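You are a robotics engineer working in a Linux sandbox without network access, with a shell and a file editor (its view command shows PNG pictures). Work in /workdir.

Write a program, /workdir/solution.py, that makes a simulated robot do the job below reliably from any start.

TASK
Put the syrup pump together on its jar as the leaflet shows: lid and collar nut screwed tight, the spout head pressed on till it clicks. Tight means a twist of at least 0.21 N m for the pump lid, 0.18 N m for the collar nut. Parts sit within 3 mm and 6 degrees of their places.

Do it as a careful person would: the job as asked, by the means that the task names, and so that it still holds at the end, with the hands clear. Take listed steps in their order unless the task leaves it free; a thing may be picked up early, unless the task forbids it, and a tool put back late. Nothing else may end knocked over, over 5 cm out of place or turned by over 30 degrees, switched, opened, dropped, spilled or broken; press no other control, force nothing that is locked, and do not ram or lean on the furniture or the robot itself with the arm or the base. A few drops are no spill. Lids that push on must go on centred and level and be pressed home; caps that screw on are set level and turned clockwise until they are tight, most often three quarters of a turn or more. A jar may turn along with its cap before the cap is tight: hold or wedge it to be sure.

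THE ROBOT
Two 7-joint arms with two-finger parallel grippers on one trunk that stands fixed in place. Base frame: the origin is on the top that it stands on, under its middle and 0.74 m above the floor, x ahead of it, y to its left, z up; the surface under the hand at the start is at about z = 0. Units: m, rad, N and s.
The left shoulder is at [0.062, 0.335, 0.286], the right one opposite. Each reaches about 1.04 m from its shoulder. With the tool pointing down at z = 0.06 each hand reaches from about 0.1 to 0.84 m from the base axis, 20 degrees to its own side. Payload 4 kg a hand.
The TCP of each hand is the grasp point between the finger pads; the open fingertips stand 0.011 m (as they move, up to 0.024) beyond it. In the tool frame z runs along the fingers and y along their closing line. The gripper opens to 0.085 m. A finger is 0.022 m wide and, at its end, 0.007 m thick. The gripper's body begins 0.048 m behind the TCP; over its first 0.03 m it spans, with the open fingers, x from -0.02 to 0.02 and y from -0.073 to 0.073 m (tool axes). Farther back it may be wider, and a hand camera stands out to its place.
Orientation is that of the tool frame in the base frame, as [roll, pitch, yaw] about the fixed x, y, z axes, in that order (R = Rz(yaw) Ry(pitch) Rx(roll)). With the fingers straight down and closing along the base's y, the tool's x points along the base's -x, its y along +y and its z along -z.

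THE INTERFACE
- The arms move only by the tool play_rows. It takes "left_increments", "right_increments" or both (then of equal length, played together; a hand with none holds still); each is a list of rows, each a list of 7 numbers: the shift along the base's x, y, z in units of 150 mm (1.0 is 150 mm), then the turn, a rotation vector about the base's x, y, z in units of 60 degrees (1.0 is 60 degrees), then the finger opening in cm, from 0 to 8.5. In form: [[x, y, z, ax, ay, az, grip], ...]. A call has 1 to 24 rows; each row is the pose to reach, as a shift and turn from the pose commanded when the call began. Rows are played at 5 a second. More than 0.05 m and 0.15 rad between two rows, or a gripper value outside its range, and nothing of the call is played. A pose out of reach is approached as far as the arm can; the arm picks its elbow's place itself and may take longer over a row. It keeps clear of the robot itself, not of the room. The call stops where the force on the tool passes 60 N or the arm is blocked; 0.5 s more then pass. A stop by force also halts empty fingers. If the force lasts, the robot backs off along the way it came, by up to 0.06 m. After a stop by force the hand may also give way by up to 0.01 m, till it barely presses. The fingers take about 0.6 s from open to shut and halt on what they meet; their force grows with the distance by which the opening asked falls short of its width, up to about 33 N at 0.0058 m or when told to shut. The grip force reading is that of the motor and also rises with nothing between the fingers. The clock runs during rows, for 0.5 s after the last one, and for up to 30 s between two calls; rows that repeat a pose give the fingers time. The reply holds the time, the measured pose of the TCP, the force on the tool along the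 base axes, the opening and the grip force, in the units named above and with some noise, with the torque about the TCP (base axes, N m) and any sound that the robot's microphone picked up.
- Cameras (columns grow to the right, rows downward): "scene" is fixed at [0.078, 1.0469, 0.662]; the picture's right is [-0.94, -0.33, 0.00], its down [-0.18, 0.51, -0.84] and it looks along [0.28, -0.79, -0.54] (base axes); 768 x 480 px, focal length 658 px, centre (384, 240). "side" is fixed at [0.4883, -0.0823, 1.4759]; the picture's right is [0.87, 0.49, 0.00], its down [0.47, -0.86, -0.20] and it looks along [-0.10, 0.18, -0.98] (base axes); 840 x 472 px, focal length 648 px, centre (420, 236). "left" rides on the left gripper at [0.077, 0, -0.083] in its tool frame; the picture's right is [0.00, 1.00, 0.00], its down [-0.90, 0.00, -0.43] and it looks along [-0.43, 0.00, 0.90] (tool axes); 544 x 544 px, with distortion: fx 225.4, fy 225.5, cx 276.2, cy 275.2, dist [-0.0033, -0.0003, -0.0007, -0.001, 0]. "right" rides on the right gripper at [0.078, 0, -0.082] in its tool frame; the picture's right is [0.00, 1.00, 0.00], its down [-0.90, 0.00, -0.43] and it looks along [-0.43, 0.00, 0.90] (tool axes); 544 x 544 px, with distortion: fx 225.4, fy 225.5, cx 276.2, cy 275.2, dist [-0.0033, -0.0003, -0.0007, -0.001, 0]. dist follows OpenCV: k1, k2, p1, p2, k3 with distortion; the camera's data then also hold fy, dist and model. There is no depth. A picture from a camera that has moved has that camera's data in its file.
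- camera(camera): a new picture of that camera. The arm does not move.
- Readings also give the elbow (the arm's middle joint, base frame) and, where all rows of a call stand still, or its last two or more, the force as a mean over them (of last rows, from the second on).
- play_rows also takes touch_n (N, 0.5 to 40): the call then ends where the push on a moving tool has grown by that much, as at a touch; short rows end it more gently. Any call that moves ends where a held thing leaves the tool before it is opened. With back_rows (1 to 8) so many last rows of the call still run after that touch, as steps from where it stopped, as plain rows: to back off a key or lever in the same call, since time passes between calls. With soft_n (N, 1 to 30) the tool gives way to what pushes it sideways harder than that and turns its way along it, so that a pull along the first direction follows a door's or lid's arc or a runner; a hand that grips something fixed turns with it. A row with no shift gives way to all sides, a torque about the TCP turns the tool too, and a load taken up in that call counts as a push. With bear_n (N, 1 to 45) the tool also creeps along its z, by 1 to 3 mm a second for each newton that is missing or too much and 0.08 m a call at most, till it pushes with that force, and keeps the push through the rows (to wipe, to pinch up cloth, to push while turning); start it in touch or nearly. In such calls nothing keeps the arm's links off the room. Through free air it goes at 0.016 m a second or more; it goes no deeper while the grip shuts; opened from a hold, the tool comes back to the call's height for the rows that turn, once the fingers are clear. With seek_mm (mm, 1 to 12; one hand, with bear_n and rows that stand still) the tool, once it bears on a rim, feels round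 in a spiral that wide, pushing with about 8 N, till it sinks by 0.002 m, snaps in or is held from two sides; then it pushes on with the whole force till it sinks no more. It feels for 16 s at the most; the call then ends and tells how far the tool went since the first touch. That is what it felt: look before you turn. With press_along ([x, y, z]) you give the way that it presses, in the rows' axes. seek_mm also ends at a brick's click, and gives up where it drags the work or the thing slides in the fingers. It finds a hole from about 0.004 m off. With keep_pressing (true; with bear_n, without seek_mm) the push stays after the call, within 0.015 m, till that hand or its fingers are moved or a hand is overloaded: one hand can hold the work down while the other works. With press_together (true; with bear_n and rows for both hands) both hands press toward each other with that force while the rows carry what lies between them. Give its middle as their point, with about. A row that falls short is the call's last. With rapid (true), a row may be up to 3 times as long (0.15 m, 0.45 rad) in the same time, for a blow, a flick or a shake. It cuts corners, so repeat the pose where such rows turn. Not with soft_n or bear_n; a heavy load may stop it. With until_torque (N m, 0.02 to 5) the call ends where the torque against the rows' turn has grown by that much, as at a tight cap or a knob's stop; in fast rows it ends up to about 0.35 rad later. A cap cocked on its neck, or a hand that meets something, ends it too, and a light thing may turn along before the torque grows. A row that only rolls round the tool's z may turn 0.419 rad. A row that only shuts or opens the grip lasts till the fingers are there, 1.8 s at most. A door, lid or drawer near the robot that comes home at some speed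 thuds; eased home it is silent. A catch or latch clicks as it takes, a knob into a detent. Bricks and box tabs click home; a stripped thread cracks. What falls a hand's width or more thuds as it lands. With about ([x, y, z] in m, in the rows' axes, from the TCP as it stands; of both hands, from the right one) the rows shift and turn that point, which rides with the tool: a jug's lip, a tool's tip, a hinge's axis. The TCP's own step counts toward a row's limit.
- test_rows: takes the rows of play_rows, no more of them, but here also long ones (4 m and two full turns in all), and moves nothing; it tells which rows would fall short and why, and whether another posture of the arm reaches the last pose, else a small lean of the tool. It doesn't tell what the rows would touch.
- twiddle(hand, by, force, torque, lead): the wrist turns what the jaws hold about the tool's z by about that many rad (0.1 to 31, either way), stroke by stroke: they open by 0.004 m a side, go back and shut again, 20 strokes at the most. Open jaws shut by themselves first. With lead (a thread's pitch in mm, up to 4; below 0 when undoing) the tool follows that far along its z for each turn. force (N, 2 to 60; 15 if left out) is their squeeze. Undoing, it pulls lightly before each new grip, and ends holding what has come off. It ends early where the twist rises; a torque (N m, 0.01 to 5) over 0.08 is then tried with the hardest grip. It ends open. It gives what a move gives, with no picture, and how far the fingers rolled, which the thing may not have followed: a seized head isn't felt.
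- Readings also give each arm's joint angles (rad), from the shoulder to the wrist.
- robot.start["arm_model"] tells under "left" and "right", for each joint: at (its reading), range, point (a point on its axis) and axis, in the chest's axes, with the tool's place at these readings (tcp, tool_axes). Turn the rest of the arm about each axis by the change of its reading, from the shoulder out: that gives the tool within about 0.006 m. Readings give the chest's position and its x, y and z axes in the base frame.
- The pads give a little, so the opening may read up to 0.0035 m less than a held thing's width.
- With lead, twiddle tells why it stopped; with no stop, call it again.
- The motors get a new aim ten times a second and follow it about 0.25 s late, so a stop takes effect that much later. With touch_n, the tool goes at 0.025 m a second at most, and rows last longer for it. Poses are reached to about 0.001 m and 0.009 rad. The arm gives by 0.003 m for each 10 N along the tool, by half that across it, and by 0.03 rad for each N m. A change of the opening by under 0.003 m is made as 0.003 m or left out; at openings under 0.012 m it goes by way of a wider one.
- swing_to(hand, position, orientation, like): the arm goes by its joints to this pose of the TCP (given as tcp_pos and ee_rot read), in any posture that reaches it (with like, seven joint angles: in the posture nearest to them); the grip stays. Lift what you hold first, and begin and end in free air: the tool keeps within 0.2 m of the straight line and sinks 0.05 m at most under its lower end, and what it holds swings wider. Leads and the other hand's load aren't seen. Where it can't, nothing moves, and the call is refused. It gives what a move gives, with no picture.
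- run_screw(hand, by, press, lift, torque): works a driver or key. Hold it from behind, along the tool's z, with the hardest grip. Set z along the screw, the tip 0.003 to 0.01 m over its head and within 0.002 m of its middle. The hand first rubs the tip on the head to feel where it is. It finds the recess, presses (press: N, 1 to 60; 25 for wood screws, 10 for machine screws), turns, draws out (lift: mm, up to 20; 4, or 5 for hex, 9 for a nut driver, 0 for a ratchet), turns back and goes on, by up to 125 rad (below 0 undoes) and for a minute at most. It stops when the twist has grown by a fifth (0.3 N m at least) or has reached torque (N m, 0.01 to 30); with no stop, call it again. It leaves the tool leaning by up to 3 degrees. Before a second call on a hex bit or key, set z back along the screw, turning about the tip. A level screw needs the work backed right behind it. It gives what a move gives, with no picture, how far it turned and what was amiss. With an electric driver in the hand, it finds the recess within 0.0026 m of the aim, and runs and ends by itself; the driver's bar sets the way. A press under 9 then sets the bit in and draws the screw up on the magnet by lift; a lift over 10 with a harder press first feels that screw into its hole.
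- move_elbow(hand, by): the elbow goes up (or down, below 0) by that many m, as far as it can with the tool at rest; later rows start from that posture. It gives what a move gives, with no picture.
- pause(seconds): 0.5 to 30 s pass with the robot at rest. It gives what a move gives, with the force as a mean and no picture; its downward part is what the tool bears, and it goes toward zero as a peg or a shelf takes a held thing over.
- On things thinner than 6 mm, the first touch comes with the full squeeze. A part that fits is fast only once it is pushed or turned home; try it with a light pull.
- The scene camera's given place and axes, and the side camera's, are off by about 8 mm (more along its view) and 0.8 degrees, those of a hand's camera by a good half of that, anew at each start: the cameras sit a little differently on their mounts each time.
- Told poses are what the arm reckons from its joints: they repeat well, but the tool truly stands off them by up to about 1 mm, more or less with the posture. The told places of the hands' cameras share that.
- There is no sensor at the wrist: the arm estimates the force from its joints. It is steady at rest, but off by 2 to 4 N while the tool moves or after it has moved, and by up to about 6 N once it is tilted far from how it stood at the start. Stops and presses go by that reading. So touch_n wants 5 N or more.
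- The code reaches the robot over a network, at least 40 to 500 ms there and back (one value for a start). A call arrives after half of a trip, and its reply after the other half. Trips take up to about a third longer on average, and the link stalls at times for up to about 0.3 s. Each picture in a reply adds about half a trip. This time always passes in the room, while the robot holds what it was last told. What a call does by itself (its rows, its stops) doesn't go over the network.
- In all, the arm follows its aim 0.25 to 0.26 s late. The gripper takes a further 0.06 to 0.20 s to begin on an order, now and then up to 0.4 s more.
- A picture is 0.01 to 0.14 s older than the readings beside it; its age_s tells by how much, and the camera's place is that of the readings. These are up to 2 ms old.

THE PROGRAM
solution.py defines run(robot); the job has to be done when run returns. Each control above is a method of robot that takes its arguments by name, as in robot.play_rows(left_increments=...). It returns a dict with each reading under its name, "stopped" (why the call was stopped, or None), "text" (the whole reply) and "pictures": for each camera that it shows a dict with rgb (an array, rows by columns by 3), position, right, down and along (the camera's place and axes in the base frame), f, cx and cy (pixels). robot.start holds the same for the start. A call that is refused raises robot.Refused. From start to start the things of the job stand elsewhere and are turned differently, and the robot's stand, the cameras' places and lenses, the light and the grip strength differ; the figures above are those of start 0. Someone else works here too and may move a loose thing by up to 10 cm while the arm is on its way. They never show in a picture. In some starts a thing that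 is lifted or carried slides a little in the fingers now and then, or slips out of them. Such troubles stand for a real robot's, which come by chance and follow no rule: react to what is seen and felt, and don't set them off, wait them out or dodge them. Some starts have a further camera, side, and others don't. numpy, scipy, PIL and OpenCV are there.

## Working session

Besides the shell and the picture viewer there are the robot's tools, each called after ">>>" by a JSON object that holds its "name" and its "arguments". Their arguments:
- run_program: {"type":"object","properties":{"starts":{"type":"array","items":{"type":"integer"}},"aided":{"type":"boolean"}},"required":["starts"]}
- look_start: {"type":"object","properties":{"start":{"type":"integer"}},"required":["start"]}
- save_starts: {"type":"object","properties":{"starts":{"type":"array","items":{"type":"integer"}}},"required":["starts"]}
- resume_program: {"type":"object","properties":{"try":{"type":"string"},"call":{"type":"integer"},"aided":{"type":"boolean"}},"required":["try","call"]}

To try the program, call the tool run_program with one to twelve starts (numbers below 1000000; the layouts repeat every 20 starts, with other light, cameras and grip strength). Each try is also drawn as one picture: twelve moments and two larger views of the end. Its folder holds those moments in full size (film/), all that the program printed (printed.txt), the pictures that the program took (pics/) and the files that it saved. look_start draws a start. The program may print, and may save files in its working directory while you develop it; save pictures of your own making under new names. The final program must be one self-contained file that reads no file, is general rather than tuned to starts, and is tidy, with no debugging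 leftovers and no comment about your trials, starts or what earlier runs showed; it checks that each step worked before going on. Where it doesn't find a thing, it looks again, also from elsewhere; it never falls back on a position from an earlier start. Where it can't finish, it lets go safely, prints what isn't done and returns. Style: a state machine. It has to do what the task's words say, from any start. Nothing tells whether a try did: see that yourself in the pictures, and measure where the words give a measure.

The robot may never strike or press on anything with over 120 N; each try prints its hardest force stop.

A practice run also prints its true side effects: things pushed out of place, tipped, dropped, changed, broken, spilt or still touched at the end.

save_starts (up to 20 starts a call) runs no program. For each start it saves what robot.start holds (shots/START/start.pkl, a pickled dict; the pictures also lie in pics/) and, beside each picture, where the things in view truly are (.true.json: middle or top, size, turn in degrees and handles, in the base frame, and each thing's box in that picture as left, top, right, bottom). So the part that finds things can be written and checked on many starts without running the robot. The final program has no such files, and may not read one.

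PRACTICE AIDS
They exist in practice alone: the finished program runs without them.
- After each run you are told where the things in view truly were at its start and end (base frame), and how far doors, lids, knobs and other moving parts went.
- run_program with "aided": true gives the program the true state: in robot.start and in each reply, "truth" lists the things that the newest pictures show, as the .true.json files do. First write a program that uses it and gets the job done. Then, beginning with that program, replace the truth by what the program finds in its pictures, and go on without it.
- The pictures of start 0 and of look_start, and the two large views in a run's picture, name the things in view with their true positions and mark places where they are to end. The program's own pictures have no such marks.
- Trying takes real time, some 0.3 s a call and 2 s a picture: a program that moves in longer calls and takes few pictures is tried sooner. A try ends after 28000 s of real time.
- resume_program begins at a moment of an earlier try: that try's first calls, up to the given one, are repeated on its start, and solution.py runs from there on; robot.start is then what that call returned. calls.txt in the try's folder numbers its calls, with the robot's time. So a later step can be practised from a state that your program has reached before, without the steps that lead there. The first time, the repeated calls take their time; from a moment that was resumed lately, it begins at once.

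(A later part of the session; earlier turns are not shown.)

```bash
cd /workdir && cat src/40_planner.py
```

```text
# ----------------------------------------------------------------------------
# Planning: postures and ways that keep clear of everything known
# ----------------------------------------------------------------------------

SWIVELS = (0.0, 0.6, -0.6, 1.1, -1.1)
TRAVEL_MARGIN, CARRY_HEIGHT, CLIMB = 0.025, 0.06, 1.5
RISES = np.arange(18) * 0.015
EXITS = np.vstack([np.outer((0, 0.05, 0.1, 0.16, 0.22, 0.3, 0.4), UP),
                   *[0.11 * heading(np.arange(6) * np.pi / 3) + UP * rise for rise in (0.02, 0.14, 0.28)]])


class NoWay(Setback):
    """No clear way was found; nothing has moved."""


def rows_needed(offset, rotation):
    return np.maximum(length(offset) / ROW_STEP, length(rotation) / ROW_TURN)


def as_rows(start, path, postures):
    """Thin a finely sampled path out to rows that the robot allows, slow enough to keep the elbow where foreseen."""
    offset, rotation = gap(np.concatenate([start[None], path[:-1]]), path)
    swiftest = np.abs(np.diff(postures, axis=0)).max(axis=1)
    effort = np.cumsum(np.maximum(rows_needed(offset, rotation), swiftest / JOINT_STEP))
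    count = int(effort[-1]) + 1
    rows = []
    for mark in np.arange(1, count + 1) * effort[-1] / count:
        i = min(np.searchsorted(effort, mark), len(path) - 1)
        before, spent = (path[i - 1], effort[i - 1]) if i else (start, 0.0)
        share = (mark - spent) / max(effort[i] - spent, 1e-9)
        rows.append(moved(before, share * offset[i], share * rotation[i]))
    return rows


def spaces_between(centres, radii, others, other_radii):
    """For a stack of sets of spheres: how far each sphere is from the nearest of the other spheres."""
    return (length(centres[:, :, None] - others[:, None]) - radii[:, None] - other_radii).min(axis=2)


class Planner:
    """Chooses postures and ways, and has the rig follow them."""

    def __init__(self, rig, world):
        self.rig, self.world = rig, world

    def hand_room(self, poses, opening, load=NO_LOAD, **among):
        """For each tool pose the distance of each sphere of hand and load from the things in the room."""
        spheres = np.vstack([hand_spheres(opening), load])
        return self.world.distance(transform_all(poses, spheres[:, :3]), **among) - spheres[:, 3]

    def hand_clearance(self, poses, opening, load=NO_LOAD, **among):
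        return self.hand_room(poses, opening, load, **among).min(axis=1)

    def arm_clearance(self, arm, joints, alone=False):
        """Least distance of the links from the room, and of links and hand from the robot, for each posture.

        With alone, the other arm is taken to be away but for its shoulder.
        """
        centres, radii = arm.outline(joints)
        other = self.rig.other(arm)
        others, other_radii = other.outline(other.joints[None])
        count = 1 if alone else len(other_radii)
        from_room = self.world.distance(centres[:, 2:-7]) - radii[2:-7]
        from_itself = spaces_between(centres[:, 9:], radii[9:], centres[:, :4], radii[:4])
        from_other = spaces_between(centres[:, 2:], radii[2:], others[:, :count], other_radii[:count])
        return np.hstack([from_room, from_itself, from_other]).min(axis=1)

    def strain(self, arm, joints, alone=False):
        """How awkward each posture is; infinite where it would touch something."""
        room = self.arm_clearance(arm, joints, alone)
        elbow = arm.forward(joints)[1][:, 3, 2]
        cost = (2 * np.maximum(0, 0.45 - arm.slack(joints)) + 15 * np.maximum(0, 0.06 - room)
                + 3 * np.maximum(0, 0.35 - np.abs(joints[:, 5])) + 0.3 * (joints[:, 5] < 0)
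                + 2 * np.maximum(0, 0.55 - elbow) + 0.1 * np.abs(joints[:, 2]))
        return np.where(room > (0.022 if alone else 0.012), cost, np.inf)

    def ease(self, arm, *stations):
        """For stacks of poses passed in turn: the strain of the best posture for each, with the other arm away."""
        joints, good = arm.postures(stations[0], SWIVELS[:3])
        kinds, wound = good.shape[1], np.maximum(0, np.abs(joints[:, 0, 6]) - 2.2)
        cost = np.full(good.size, np.inf)
        index = np.flatnonzero(good)
        joints, worst = joints.reshape(-1, 7)[index], np.zeros(len(index))
        for station in stations if len(index) else ():
            joints, good = arm.solve(joints, station[index // kinds], 5)
            worst = np.maximum(worst, np.where(good, self.strain(arm, joints, alone=True), np.inf))
        cost[index] = worst
        trespass = np.maximum(0, 0.42 - length((stations[-1][:, :3, 3] - self.rig.other(arm).base)[:, :2]))
        return cost.reshape(-1, kinds).min(axis=1) + 8 * trespass + wound

    def follow(self, arm, joints, paths):
        """Predict the postures along equally long paths: (paths, poses, 7), and which paths can be followed."""
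        track, good = [], np.ones(len(paths), bool)
        for i in range(paths.shape[1]):
            before = joints
            joints, reached = arm.solve(joints, paths[:, i], 3)
            good &= reached | (arm.slack(joints) > arm.slack(before) - 0.002) & (i < 8)
            good &= np.abs(joints - before).max(axis=1) < 0.6
            track.append(joints)
        return np.stack(track, axis=1), good

    def clear_test(self, arm, goal):
        """A test for poses on the way to the goal.

        The hand, with its load or with its fingers on their way, keeps a margin; near the ends what room it has there.
        """
        narrow, wide = sorted((arm.opening, arm.order or arm.opening))
        load, ends = hand_spheres(narrow) if wide - narrow > 0.005 else arm.load, np.array([arm.aim, goal])
        enough = np.repeat([0.01, 0.018 if len(arm.load) else 0.01], [len(hand_spheres(wide)), len(load)])
        at_ends = np.minimum(self.hand_room(ends, wide, load), enough) - 0.002

        def clear(stack):
            poses = stack.reshape(-1, 4, 4)
            away = np.maximum(0, length(poses[:, None, :3, 3] - ends[:, :3, 3]) - 0.04)
            needed = np.minimum(TRAVEL_MARGIN, (at_ends + 0.15 * away[..., None]).min(axis=1))
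            return (self.hand_room(poses, wide, load) >= needed).all(axis=1).reshape(stack.shape[:-2])
        return clear

    def low_ways(self, arm, goal):
        """Short ways of 40 poses that rise only where they must, so that a load is never higher than need be."""
        clear, spheres = self.clear_test(arm, goal), np.vstack([hand_spheres(arm.opening), arm.load])
        offset, rotation = gap(arm.aim, goal)
        share, ways = np.linspace(0, 1, 30), []
        for bow in (0, 0.3, -0.3, 0.6, -0.6) if length(offset[:2]) > 0.05 else ():
            shifts = np.outer(share, offset) + np.outer(bow * np.sin(np.pi * share), np.cross(UP, offset))
            for extra in (0, -2 * np.pi * np.sign(rotation[2])):
                poses = np.array([moved(moved(arm.aim, along, done * rotation), 0, done * extra * UP)
                                  for along, done in zip(shifts, share)])
                lowest = (transform_all(poses, spheres[:, :3])[..., 2] - spheres[:, 3]).min(axis=1)
                poses[:, 2, 3] += CARRY_HEIGHT - lowest
                blocked = ~clear(np.array([shift(z=rise) for rise in RISES])[:, None] @ poses)
                heights = poses[:, 2, 3] + np.max(blocked * (RISES[:, None] + RISES[1]), axis=0)
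                heights[[0, -1]] = np.maximum(heights[[0, -1]], (arm.aim[2, 3], goal[2, 3]))
                poses[:, 2, 3] = np.max(heights - CLIMB * length(poses[:, None, :2, 3] - poses[:, :2, 3]), axis=1)
                path = np.concatenate([between(arm.aim, poses[0], 6), poses[1:], between(poses[-1], goal, 5)])
                if clear(path).all():
                    ways.append((path[1:, 2, 3] @ rows_needed(*gap(path[:-1], path[1:])), path))
        return [(path[None], None) for _, path in sorted(ways, key=score_of)]

    @staticmethod
    def exits(arm, pose, postures, clear):
        """Clear straight lines from a pose into free air: their poses, the postures at their ends, and their cost."""
        lines = np.array([between(pose, shift(*offset) @ pose, 5) for offset in EXITS])
        free = clear(lines).all(axis=1)
        for line_, offset in zip(lines[free], EXITS[free]):
            joints, good = arm.solve(postures, np.tile(line_[-1], (len(postures), 1, 1)))
            if good.any() or not offset.any():
                yield line_, joints[good] if good.any() else joints, length(offset) + 3 * length(offset[:2])

    def ways(self, arm, goal, headroom):
        """Clear ways out, across and in to the goal: 40 poses and 30 postures across for each.

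        Short ones that keep the headroom over the pump come first, since someone may have moved it.
        """
        ends, good = arm.postures(goal[None], SWIVELS)
        direct, reached = arm.solve(arm.joints[None], goal[None], 15)
        ends = np.vstack([ends[good], direct[reached]])
        if not len(ends):
            return
        clear = self.clear_test(arm, goal)
        floor = 0 if headroom is None else self.world.pump().height + headroom
        spheres = np.vstack([hand_spheres(arm.opening), arm.load])
        outs, ins = list(self.exits(arm, arm.aim, arm.joints[None], clear)), list(self.exits(arm, goal, ends, clear))

        def cost(pair):
            lowest = [(transform(line_[-1], spheres[:, :3])[:, 2] - spheres[:, 3]).min() for line_, _, _ in pair]
            return sum(item[2] for item in pair) + 5 * np.maximum(0, floor - np.array(lowest)).sum()

        for (out, begin, _), (in_, over, _) in sorted(((a, b) for a in outs for b in ins), key=cost):
            across = begin + np.linspace(0, 1, 31)[1:, None] * (over - begin)[:, None]
            poses = arm.forward(across.reshape(-1, 7))[0].reshape(-1, 30, 4, 4)
            poses[:, -1] = in_[-1]
            good = clear(poses[:, 2::5]).all(axis=1)
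            if good.any():
                good[good] = clear(poses[good]).all(axis=1)
            if good.any():
                yield np.array([[*out, *middle, *in_[-2::-1], goal] for middle in poses[good]]), across[good]

    def best_way(self, arm, goal, then, swinging, bearable=np.inf):
        """The poses of a way that the arm can follow and go on from, and its postures; or None."""
        onward = [pose for start, end in zip([goal, *then], then) for pose in between(start, end, 3)]
        allowed = min(0.012, self.arm_clearance(arm, arm.joints[None])[0] - 0.002)
        headroom = 0.08 if swinging else 0.015 if length(gap(arm.aim, goal)[0][:2]) > 0.1 else None
        low = self.low_ways(arm, goal) if len(arm.load) and not swinging else []
        for paths, across in chain(low, islice(self.ways(arm, goal, headroom), 16)):
            paths = np.array([[*path, *onward] for path in paths])
            if swinging:
                track, good = self.follow(arm, across[:, -1], paths[:, 35:])
                track = np.concatenate([across, track], axis=1)
            else:
                track, good = self.follow(arm, np.tile(arm.joints, (len(paths), 1)), paths)
            strain = self.strain(arm, track[:, -1])
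            good &= strain < bearable
            for i in np.argsort(strain + 0.1 * np.abs(np.diff(track, axis=1)).max(axis=2).sum(axis=1)):
                if good[i] and self.arm_clearance(arm, track[i]).min() > allowed:
                    return paths[i, :40], across[i] if swinging else np.vstack([arm.joints, track[i, :40]])
        return None

    def raise_elbow(self, arm):
        """Least-motion moves let the elbow drift sideways; bring it back up where that is clear, and tell if so."""
        joints, good = arm.postures(arm.pose[None])
        best = min(joints[good], key=lambda item: np.abs(item - arm.joints)[4:].max(), default=arm.joints)
        rise = np.diff(arm.forward(np.array([arm.joints, best]))[1][:, 3, 2])[0]
        on_the_way = arm.joints + np.linspace(0.2, 1, 5)[:, None] * (best - arm.joints)
        if rise < 0.03 or np.abs(best - arm.joints).max() > 1.8 or self.arm_clearance(arm, on_the_way).min() < 0.03:
            return False
        self.rig.special("move_elbow", arm, by=float(rise - 0.004))
        return True

    def travel(self, arm, goal, then=()):
        """Take the hand to the goal through free air, in a posture that can go on to further poses."""
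        postures, good = arm.postures(np.array([goal, *then][-1:]), SWIVELS)
        bearable = 1.0 + self.strain(arm, postures[good]).min(initial=np.inf)
        way = self.best_way(arm, goal, then, False, bearable)
        if way is None and self.raise_elbow(arm):
            way = self.best_way(arm, goal, then, False, bearable)
        swing = None if way else self.best_way(arm, goal, then, True, bearable)
        if swing:
            self.swing(arm, *swing)
            return
        way = way or self.best_way(arm, goal, then, False)
        if way is None:
            raise NoWay(f"no clear way for the {arm.name} hand")
        self.rig.insist(self.rig.play(arm, as_rows(arm.aim, *way)))

    def swing(self, arm, path, postures):
        """Follow a way, and change the arm's posture while going across."""
        self.rig.insist(self.rig.glide(arm, path[4]))
        reply = self.rig.special("swing_to", arm, position=path[34, :3, 3].tolist(), like=postures[-1].tolist(),
                                 orientation=Rotation.from_matrix(path[34, :3, :3]).as_euler("xyz").tolist())
        self.rig.insist((not reply["stopped"], reply))
        self.rig.insist(self.rig.glide(arm, path[-1]))

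    def park(self, arm, busy_at=()):
        """Hold the hand high by its own shoulder, out of the way of the other hand going to these poses."""
        places = np.array([pointing_down(arm.base + heading(angle) * radius + UP * 0.45, angle + np.pi)
                           for radius in (0.25, 0.34) for angle in np.arange(-8, 9) * np.pi / 12])
        joints, good = (item[:, 0] for item in arm.postures(places))
        way = length(places[:, :3, 3] - arm.aim[:3, 3])
        cost = np.where(good, self.strain(arm, joints, alone=True), np.inf) + 0.5 * way + 0.3 * (way > 0.01)
        cost[self.hand_clearance(places, FULL_OPENING) < TRAVEL_MARGIN] = np.inf
        busy = self.rig.other(arm)
        postures = [busy.joints]
        if len(busy_at):
            reaching, good = busy.postures(np.array(busy_at))
            postures += [*reaching[good], (reaching[good][:1].sum(axis=0) + busy.joints) / (1 + good.any())]
        centres, radii = busy.outline(np.array(postures))
        spaces = spaces_between(*arm.outline(joints), centres.reshape(1, -1, 3), np.tile(radii, len(postures)))
        cost += 5 * np.maximum(0, 0.16 - spaces).sum(axis=1)
        self.try_in_turn([(arm, places[i]) for i in np.argsort(cost)[:4] if np.isfinite(cost[i])])

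    def visit(self, arms, poses, costs=0.0, tidy=True):
        """Take one of the hands to one of the poses, whichever is easiest; gives that arm."""
        costs = np.where(self.hand_clearance(poses, FULL_OPENING) > 0.02, costs, np.inf)
        options = []
        for arm in arms:
            offset, rotation = gap(np.tile(arm.aim, (len(poses), 1, 1)), poses)
            total = costs + self.ease(arm, poses) + 2 * length(offset) + 0.2 * length(rotation)
            options += [(total[i], arm, poses[i]) for i in np.flatnonzero(np.isfinite(total))]
        return self.try_in_turn([option[1:] for option in sorted(options, key=lambda option: option[0])[:4]], tidy)

    def try_in_turn(self, options, tidy=False, then=()):
        """Travel to the first (arm, pose) to which there is a way; tidy parks the other arm first."""
        for arm, pose in options:
            try:
                if tidy:
                    self.park(self.rig.other(arm), [pose])
                if length(np.array(gap(arm.aim, pose))).max() > 0.02 or len(then):
                    self.travel(arm, pose, then)
                return arm
            except NoWay:
                continue
        raise NoWay("none of the wanted poses can be reached")
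```

```bash
cd /workdir && cat src/80_job.py
```

```text
# ----------------------------------------------------------------------------
# The job: each state is a method that does one step, checks it and returns the next state
# ----------------------------------------------------------------------------

SURVEY_STATIONS = [(0.36, 0.22), (0.33, 0.20), (0.38, 0.24), (0.30, 0.20)]
SURVEY_HEIGHT = 0.36
MAX_SETBACKS, MAX_PLANS, MAX_SEARCHES, MAX_FAILED_CHECKS = 8, 20, 4, 5
LIGHT_TWIST, FIRM_TWIST = dict(bear_n=10, until_torque=0.42), dict(bear_n=16, until_torque=0.62)
BALL_CONTRAST = 0.53
TROUBLES = Setback, ValueError, LookupError  # a fit or a plan that cannot be worked out counts as a setback too


class Job:
    """plan is the move in hand, and inside the pose of the held part in the tool's frame."""

    def __init__(self, robot):
        self.rig = Rig(robot)
        self.world = World(self.rig.arms)
        self.planner = Planner(self.rig, self.world)
        self.chooser = Chooser(self.planner)
        self.eyes = Eyes(self.rig, self.world)
        self.done, self.driven, self.counts, self.turned = [], set(), Counter(), Counter()
        self.plan, self.inside, self.label_read = None, None, False

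    def run(self):
        state = self.survey
        while state:
            try:
                state = state()
            except TROUBLES as setback:
                print(f"{state.__name__}: {setback}")
                state = self.recover if self.count("setbacks") <= MAX_SETBACKS else self.finish

    @property
    def part(self):
        """The part whose turn it is."""
        return STEPS[min(len(self.done), len(STEPS) - 1)]

    def count(self, what):
        """Count one more of something for the present step, and give the sum."""
        self.counts[what, self.part] += 1
        return self.counts[what, self.part]

    # ---- Looking round

    def survey(self):
        """Look at the whole top with both hands, each turned four ways."""
        views, first = [], self.world.top is None
        for arm in reversed(self.rig.arms):
            side, shots = np.sign(arm.base[1]), []
            unwind = -np.sign(arm.joints[6] * arm.axes[6, 2])
            arm.order = FULL_OPENING
            for quarter, (x, y) in enumerate(SURVEY_STATIONS):
                station = pointing_down((x, side * y, SURVEY_HEIGHT), unwind * quarter * np.pi / 2)
                try:
                    self.planner.try_in_turn([(arm, station)], tidy=not first)
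                except NoWay:
                    continue
                shots.append(self.eyes.shoot(arm))
            views += self.eyes.develop(arm, shots or [self.eyes.shoot(arm)])
        self.eyes.update(views)
        self.label_read = False
        if first and any(thing not in self.world.poses for thing in THINGS):
            return self.search
        loose = self.part in self.world.poses and self.part not in self.world.stacked
        return self.check if loose and self.on_axis(self.world.poses[self.part]) else self.choose

    def search(self):
        """Look for what is missing from closer by: where something like it showed, and then all over the top."""
        round_ = self.count("searches")
        if round_ > MAX_SEARCHES:
            return self.finish
        inset = np.array([(0.14 + 0.06 * round_, 0.06 + 0.06 * round_), (-0.1, -0.05)])
        grid, yaws = top_grid(self.world.top + inset, 0.27).reshape(-1, 3), SPINS[::3]
        for spots, heights in ((self.eyes.hunches, (0.12, 0.2, 0.28)), (grid, (0.31, 0.37))):
            views = []
            for spot in spots:
                poses = np.array([pointing_down(spot + UP * height, yaw) for height in heights for yaw in yaws])
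                costs = np.add.outer(15 * np.array(heights), np.cos(yaws - 2.4 * (round_ + len(views)))).ravel()
                with suppress(NoWay):
                    views.append(self.eyes.look(self.planner.visit(self.rig.arms, poses, costs)))
            if views:
                self.eyes.update(views, keep=True)
            if all(thing in self.world.poses for thing in THINGS):
                break
        return self.choose

    def read_label(self):
        """The spout is to point a quarter turn from the jar's label, so look at the jar from all round."""
        jar, views = self.world.poses[JAR], []
        for arm in self.rig.arms:
            arm.order = FULL_OPENING
        for bearing in np.array([0, 4, 2, 6, 1, 5, 3, 7]) * np.pi / 4:
            choices = [(bearing + aside, distance, height) for aside in (0, 0.3, -0.3)
                       for distance, height in ((0.17, 0.245), (0.12, 0.25), (0.23, 0.28))]
            poses = np.array([pointing_down(jar[:3, 3] + heading(angle) * distance + UP * height, angle + np.pi)
                              for angle, distance, height in choices])
            costs = [abs(angle - bearing) + 5 * height for angle, _, height in choices]
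            try:
                arm = self.planner.visit(self.rig.arms, poses, costs)
            except NoWay:
                continue
            views.append(self.eyes.look(arm))
            self.confirm(JAR, views[-1:])
            facing = label_bearing(views, self.world.poses[JAR])
            if facing is not None:
                self.world.put(JAR, pose_of(self.world.poses[JAR][:3, 3]) @ turn(z=facing + np.pi / 2))
                break
        else:
            print("the jar's label could not be seen, so the spout may point another way than in the leaflet")
        self.label_read = True
        return self.choose

    def confirm(self, thing, views):
        """Refit a thing that should be in view, and give how far that moved it."""
        before = self.world.poses[thing]
        pose = self.eyes.refind(thing, views)[1]
        if not self.eyes.is_there(thing, pose, views):
            self.eyes.misses.append((thing, before))
            raise Setback(f"the {thing.name} is not where it was")
        self.world.put(thing, pose)
        return length(transform(pose, thing.corners) - transform(before, thing.corners)).max()

    # ---- Taking a part

    def choose(self):
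        """Decide what to take next, with which hand and by which hold."""
        part = self.part
        if len(self.done) == len(STEPS) or self.count("plans") > MAX_PLANS:
            return self.finish
        if JAR not in self.world.poses or part not in self.world.poses:
            return self.search
        if part is SPOUT and not self.label_read:
            return self.read_label
        if part in self.world.stacked and (part in self.driven or part not in DRIVEN):
            return self.check
        plan = self.chooser.to_drive(part) if part in self.world.stacked else self.chooser.to_build(part)
        if plan is None:
            self.eyes.misses.append((part, self.world.poses[part]))
            raise Setback(f"no hand can take the {part.name} as it lies")
        self.plan = plan
        return self.approach

    @property
    def grasp(self):
        """The tool pose of the planned hold."""
        return self.world.poses[self.plan.part] @ self.plan.hold.pose

    def approach(self):
        """Bring the hand over the part, and go on only if two looks agree on where it is."""
        _, part, arm, hold, target, _ = self.plan
        thing, grasp = JAR if part in self.world.stacked else part, self.grasp
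        later = [] if target is None else [shift(z=rise) @ target @ hold.pose for rise in (0, 0.12)]
        arm.order = hold.width + PLAY
        hovers = [grasp @ shift(x, y, -0.07) for x, y in ((-0.035, 0), (-0.02, 0.03), (-0.02, -0.03), (0, 0))]
        hovers = [hover for hover in hovers
                  if self.planner.hand_clearance(between(grasp @ BACK_OFF, hover, 3), arm.order).min() > 0.012]
        hovers = [*[hovers[i] for i in np.argsort(-self.eyes.sights(arm, hovers, thing))[:2]], grasp @ BACK_OFF]
        try:
            self.planner.park(self.rig.other(arm), [grasp, *later])
            self.planner.try_in_turn([(arm, hover) for hover in hovers], then=[grasp @ BACK_OFF, grasp])
        except NoWay:
            self.chooser.shunned.append((arm, grasp))
            return self.choose
        views = [self.eyes.look(arm)]
        if thing is part and self.eyes.lies_otherwise(part, views) or self.confirm(thing, views) > 0.005:
            return self.choose
        self.rig.insist(self.rig.glide(arm, self.grasp @ BACK_OFF, self.grasp @ shift(z=-0.035)))
        views.append(self.eyes.look(arm))
        if self.confirm(thing, views) > 0.0025 or self.planner.hand_clearance(self.grasp[None], arm.order)[0] < -0.001:
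            return self.choose
        return self.grip

    def grip(self):
        """Feel the way in, shut the fingers and check the width."""
        _, part, arm, hold, target, _ = self.plan
        self.rig.insist(self.rig.glide(arm, self.grasp @ shift(z=-0.03)))
        self.rig.glide(arm, self.grasp, step=0.005, touch_n=10)
        arrived = length(gap(arm.pose, self.grasp)[0]) < 0.003
        if arrived:
            self.rig.set_fingers(arm, 0)
        if not (arrived and self.holding(0.0023)):
            self.chooser.shunned.append((arm, self.grasp))
            self.eyes.misses.append((part, self.world.poses[part]))
            self.let_go()
            raise Setback(f"the fingers did not get hold of the {part.name}")
        if target is None:
            return self.press if part is SPOUT else self.screw
        self.world.take(part)
        self.take_up(inverse(hold.pose))
        return self.lift

    def holding(self, excess=0.004):
        return -0.005 < self.plan.arm.opening - self.plan.hold.width < excess

    def take_up(self, inside):
        """Note where the held part sits in the tool's frame."""
        points = transform(inside, self.plan.part.cloud[::2])
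        self.inside, self.plan.arm.load = inside, np.column_stack([points, np.full(len(points), 0.003)])

    def look_at_load(self):
        """Take a view, and see that the part is still in the fingers and how it sits there."""
        view = self.eyes.look(self.plan.arm)
        if not self.holding():
            raise Setback(f"the {self.plan.part.name} slipped out of the fingers")
        if self.plan.part not in IN_BORE:
            self.take_up(fit_held(self.plan.part, view, self.inside))
        view.block(view.free, [transform(view.tool @ self.inside, hull) for hull in self.plan.part.hulls])
        return view

    def lift(self):
        """Lift the part clear of where it lay."""
        arm = self.plan.arm
        rise = max(0.02, self.over_pump() - self.foot_height()) if self.on_axis(arm.pose @ self.inside) else 0.02
        self.rig.insist(self.rig.glide(arm, shift(z=rise) @ arm.aim))
        return self.align if self.plan.final else self.set_down

    def on_axis(self, pose, within=0.015):
        return JAR in self.world.poses and length((pose - self.world.poses[JAR])[:2, 3]) < within

    def over_pump(self):
        return self.world.pump().height + 0.019

    def set_down(self):
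        """Put the part down in the open."""
        _, part, arm, _, target, _ = self.plan
        down = target @ inverse(self.inside)
        self.planner.park(self.rig.other(arm), [down])
        self.planner.travel(arm, shift(z=0.03) @ down, then=[down, down @ BACK_OFF])
        self.look_at_load()
        self.rig.insist(self.rig.glide(arm, shift(z=0.02) @ target @ inverse(self.inside)))
        self.lower(shift(z=-0.003) @ target @ inverse(self.inside))
        self.world.put(part, target)
        self.let_go()
        if part.stays(target):
            return self.choose
        away = between(arm.aim, arm.aim @ shift(z=-0.09), 9)
        blocked = self.planner.hand_clearance(away, arm.order, skip=[part]) < 0.005
        self.rig.play(arm, away[:max(1, np.argmax(np.r_[blocked, True]))])
        return self.survey

    # ---- Building it in

    def tool_for(self, height):
        """The tool pose that holds the part upright on the pump's axis, with its foot at that height."""
        jar, part = self.world.poses[JAR], self.plan.part
        spin = 0.0 if part is SPOUT else yaw_of(self.plan.target @ self.plan.hold.pose @ self.inside) - yaw_of(jar)
        return jar @ shift(z=height) @ turn(z=spin) @ inverse(self.inside)

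    def align(self):
        """Measure the pump and the held part with the same camera, and bring the part over its place."""
        _, part, arm, _, _, _ = self.plan
        if self.count("plans") > MAX_PLANS:
            return self.finish
        over, low = self.tool_for(self.over_pump()), self.tool_for(part.release)
        self.planner.park(self.rig.other(arm), [over, low])
        beside = [between(over, moved(over, out * distance + UP * 0.015), 4)
                  for out in heading(SPINS[::3]) for distance in (0.05, 0.11, 0.18)]
        stands = np.array([over, *[way[-1] for way in beside
                                   if self.planner.hand_clearance(way, arm.opening, arm.load).min() > 0.006]])
        costs = (length((stands - arm.aim)[:, :2, 3]) + 2 * length((stands - over)[:, :2, 3])
                 + 0.005 * np.maximum(0, 150 - self.eyes.sights(arm, stands, JAR, [(part, self.inside)])))
        stands = [*stands[np.argsort(costs)[:3]], over]
        self.planner.try_in_turn([(arm, stand) for stand in stands], then=[over, low, low @ BACK_OFF])
        views = [self.look_at_load()]
        if self.confirm(JAR, views) > 0.008:
            return self.align
        if not self.on_axis(arm.pose @ self.inside, 0.04):
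            self.rig.insist(self.rig.glide(arm, self.tool_for(self.over_pump())))
            views.append(self.look_at_load())
            if self.confirm(JAR, views) > 0.005:
                return self.align
        self.rig.insist(self.rig.glide(arm, self.tool_for(self.over_pump() - 0.011)))
        return self.insert

    def lower(self, goal):
        """Feel the way down to the goal, as far as the fingers stay clear."""
        arm = self.plan.arm
        path = between(arm.aim, goal, 80)
        blocked = self.planner.hand_clearance(path, arm.opening + 0.004) < 0.0005
        self.rig.glide(arm, path[max(0, np.argmax(np.r_[blocked, True]) - 1)], step=0.004, touch_n=8)
        if not self.holding():
            raise Setback(f"the {self.plan.part.name} slipped out of the fingers")

    def foot_height(self):
        return (self.plan.arm.pose @ self.inside)[2, 3]

    def insert(self):
        """Lower the part into its place; if it stands too high, feel round for the way in, or measure again."""
        _, part, arm, _, _, _ = self.plan
        highest = part.release + 0.001
        self.lower(self.tool_for(part.landing - 0.003))
        if self.foot_height() > highest:
            self.lower(self.tool_for(part.landing - 0.003))
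        if self.foot_height() > highest:
            reply = self.rig.stay(arm, 3, bear_n=8, seek_mm=4, press_along=[0, 0, -1])
            highest += 0.003 * ("two sides" in (reply["stopped"] or ""))
            self.lower(shift(z=part.landing - 0.003 - self.foot_height()) @ arm.aim)
        if self.foot_height() <= highest:
            self.world.stack(part, shift(z=part.landing))
            self.inside, arm.load = None, NO_LOAD
            return self.press if part is SPOUT else self.release
        print(f"insert: the {part.name} stands {1000 * (self.foot_height() - part.landing):.0f} mm high")
        self.rig.insist(self.rig.glide(arm, shift(z=self.over_pump() - self.foot_height()) @ arm.aim))
        if self.count("jams") % 2 == 0:
            raise Setback(f"the {part.name} does not go into its place")
        return self.align

    def press(self):
        """Turn the spout head true if it is not, and press it on, harder and harder, till it clicks."""
        arm, jar, askew = self.plan.arm, self.world.poses[JAR], yaw_of(self.world.stacked[SPOUT])
        if abs(askew) > DEGREE:
            self.rig.glide(arm, jar @ turn(z=-askew) @ inverse(jar) @ arm.aim, until_torque=0.42)
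        for force in (15, 25, 35, 45, 45):
            if "snap" in self.rig.stay(arm, 6, bear_n=force, press_along=[0, 0, -1])["text"]:
                break
        self.driven.add(SPOUT)
        return self.release

    def release(self):
        self.let_go()
        return self.check

    def let_go(self):
        """Open the fingers and draw the hand back along them."""
        arm = self.plan.arm
        self.rig.glide(arm, arm.pose)
        self.rig.set_fingers(arm, self.plan.hold.width + PLAY)
        self.inside, arm.load = None, NO_LOAD
        self.rig.glide(arm, arm.aim @ BACK_OFF)

    def screw(self):
        """Turn the part clockwise, stroke by stroke, till it stops and a firmer twist from a fresh grip stops too."""
        _, part, arm, _, _, _ = self.plan
        stops, free, limit = 0, part.thread - 0.7, max(part.thread, self.turned[part]) + np.pi
        while stops < 2:
            if self.turned[part] > limit or self.count("strokes") > 80:
                raise Setback(f"the {part.name} does not get tight")
            if self.free_roll(1) + self.free_roll(-1) < 0.5:
                self.chooser.shunned.append((arm, arm.pose))
                raise Setback(f"the {arm.name} arm has no room to turn the {part.name}")
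            careful = stops or self.turned[part] > free - 0.1
            angle = min(self.free_roll(1), 0.5 if careful else free - self.turned[part])
            effort = FIRM_TWIST if stops else LIGHT_TWIST
            stopped = angle > 0.05 and self.twist(angle, 0.022 if careful else ROW_TURN, effort)
            stops = stops + 1 if stopped else 0
            if stops == 1 or stops == 0 and self.free_roll(1) < 0.3:
                wanted = part.thread + 0.7 - self.turned[part] - self.free_roll(1)
                self.regrip(min(self.free_roll(-1), max(0.7, wanted)))
        self.driven.add(part)
        return self.release

    def free_roll(self, sense):
        """How far the hand can roll about its own axis, clockwise (1) or back (-1)."""
        arm, planner = self.plan.arm, self.planner
        path = np.array([arm.aim @ turn(z=sense * ROW_TURN * row) for row in range(1, ROWS_PER_CALL + 1)])
        joints = planner.follow(arm, arm.joints[None], path[None])[0][0]
        room_now = planner.arm_clearance(arm, arm.joints[None])[0]
        good = ((arm.slack(joints) > min(0.2, arm.slack(arm.joints) - 0.02))
                & (planner.arm_clearance(arm, joints) > min(0.03, room_now - 0.003))
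                & (planner.hand_clearance(path, self.plan.hold.width + PLAY, skip=[JAR, *self.world.stacked]) > 0.008))
        return ROW_TURN * np.argmin(np.r_[good, False])

    def twist(self, angle, step, effort):
        """One stroke, pressing down so that the jar stays; tells whether the torque stopped it.

        The hand circles the pump's axis as it turns, which tells where that is.
        """
        arm, jar = self.plan.arm, self.world.poses[JAR]
        start, rows = arm.pose, int(np.ceil(angle / step - 1e-6))
        _, reply = self.rig.play(arm, [arm.aim @ turn(z=angle * row / rows) for row in range(1, rows + 1)], **effort)
        self.world.put(JAR, moved(jar, ((start + arm.pose) / 2 - jar)[:3, 3] * (1, 1, 0)))
        self.turned[self.plan.part] += wrap(yaw_of(start) - yaw_of(arm.pose) - 2) + 2
        return "torque" in (reply["stopped"] or "")

    def regrip(self, back):
        """Open, roll back round the pump's axis and grip again."""
        _, part, arm, hold, _, _ = self.plan
        self.rig.glide(arm, arm.pose)
        self.rig.set_fingers(arm, hold.width + PLAY)
        foot = np.interp(self.turned[part], (0, part.thread), (part.landing, part.seat))
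        start = self.world.poses[JAR] @ shift(z=foot) @ hold.pose
        start = start @ turn(z=wrap(yaw_of(start) - yaw_of(arm.aim)))
        self.rig.insist(self.rig.glide(arm, start, start @ turn(z=-back / 2), start @ turn(z=-back)))
        self.rig.set_fingers(arm, 0)
        if not self.holding():
            raise Setback(f"the fingers did not shut on the {part.name}")

    def check(self):
        """See that the part sits where it should; if it does not, it is to be driven home or put in anew."""
        part, views = self.part, []
        height = part.seat if part in self.driven else part.landing
        self.world.stack(part, shift(z=height))
        if part in IN_BORE:
            return self.check_bore
        for attempt in range(3):
            at_hand = attempt == 0 and self.plan and self.on_axis(self.plan.arm.pose, 0.09)
            views.append(self.eyes.look(self.plan.arm) if at_hand else self.look_at_pump(2.1 * attempt))
            self.confirm(JAR, views)
            score, place = self.eyes.find_on_pump(part, height, views)
            offset, rotation = gap(shift(z=np.clip(place[2, 3], height - 0.002, height)), place)
            if score > LIKELY and length(offset) < 0.003 and length(rotation[:3 if part is SPOUT else 2]) < 4 * DEGREE:
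                if part in self.driven or part not in DRIVEN:
                    self.done.append(part)
                return self.choose
        print(f"check: the {part.name} is not in its place")
        if self.count("failed checks") > MAX_FAILED_CHECKS:
            return self.finish
        if score > LIKELY and (part in self.driven or self.turned[part]):
            self.driven.discard(part)
            self.world.stack(part, shift(z=place[2, 3]) @ turn(z=yaw_of(place)))
            return self.choose
        self.driven.discard(part)
        self.world.take(part)
        if score < LIKELY:
            return self.survey
        self.world.put(part, self.world.poses[JAR] @ place)
        return self.choose

    def check_bore(self):
        """Look straight down the barrel to see that the ball, or the spring round it, lies on its floor."""
        part = self.part
        for attempt in range(2):
            view = self.look_at_pump(np.pi * attempt, down_the_bore=True)
            self.confirm(JAR, [view])
            if (bore_contrast(view, self.world.poses[JAR]) > BALL_CONTRAST) == (part is BALL):
                self.done.append(part)
                return self.choose
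        print(f"check: the {part.name} is not in the barrel")
        self.world.take(part)
        return self.survey

    def look_at_pump(self, bearing, down_the_bore=False):
        """A view from above the pump, with the hand or the camera over it; a bearing over 0 turns the hand."""
        arms = [self.plan.arm] if self.plan else self.rig.arms
        top = self.world.poses[JAR] @ shift(z=self.world.pump().height + 0.05)
        aside = shift(*-self.eyes.mounts[arms[0]][:2, 3], 0.02) if down_the_bore else np.eye(4)
        poses = np.array([top @ turn(z=spin) @ POINT_DOWN @ aside for spin in SPINS[::2]])
        return self.eyes.look(self.planner.visit(arms, poses, np.cos(SPINS[::2] - bearing) * (bearing > 0)))

    # ---- When things go wrong

    def recover(self):
        """Set down what is still held, draw the hand back and take a fresh look."""
        held = self.inside is not None and self.holding()
        if held and self.count("set-downs") < 4:
            plan = self.chooser.to_set_down(self.plan, self.inside)
            if plan:
                self.plan = plan
                self.set_down()
        fell_in = self.inside is not None and self.plan.part in IN_BORE and self.on_axis(self.plan.arm.pose, 0.04)
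        self.empty_hand()
        return self.check if fell_in else self.survey

    def empty_hand(self):
        """Let go, but of a carried part only once it is as low as it will go."""
        if self.inside is not None and self.holding():
            self.lower(shift(z=-0.5) @ self.plan.arm.aim)
        if self.plan and self.plan.arm.order == 0:
            self.let_go()

    def finish(self):
        """Take the hands clear and say what, if anything, is not done."""
        for step in (self.empty_hand, *[partial(self.planner.park, arm) for arm in self.rig.arms]):
            try:
                step()
            except TROUBLES as setback:
                print(f"finish: {setback}")
        missing = [part.name for part in STEPS if part not in self.done]
        print("not done: " + ", ".join(missing) if missing else "the pump is put together")
        return None


def run(robot):
    Job(robot).run()
```

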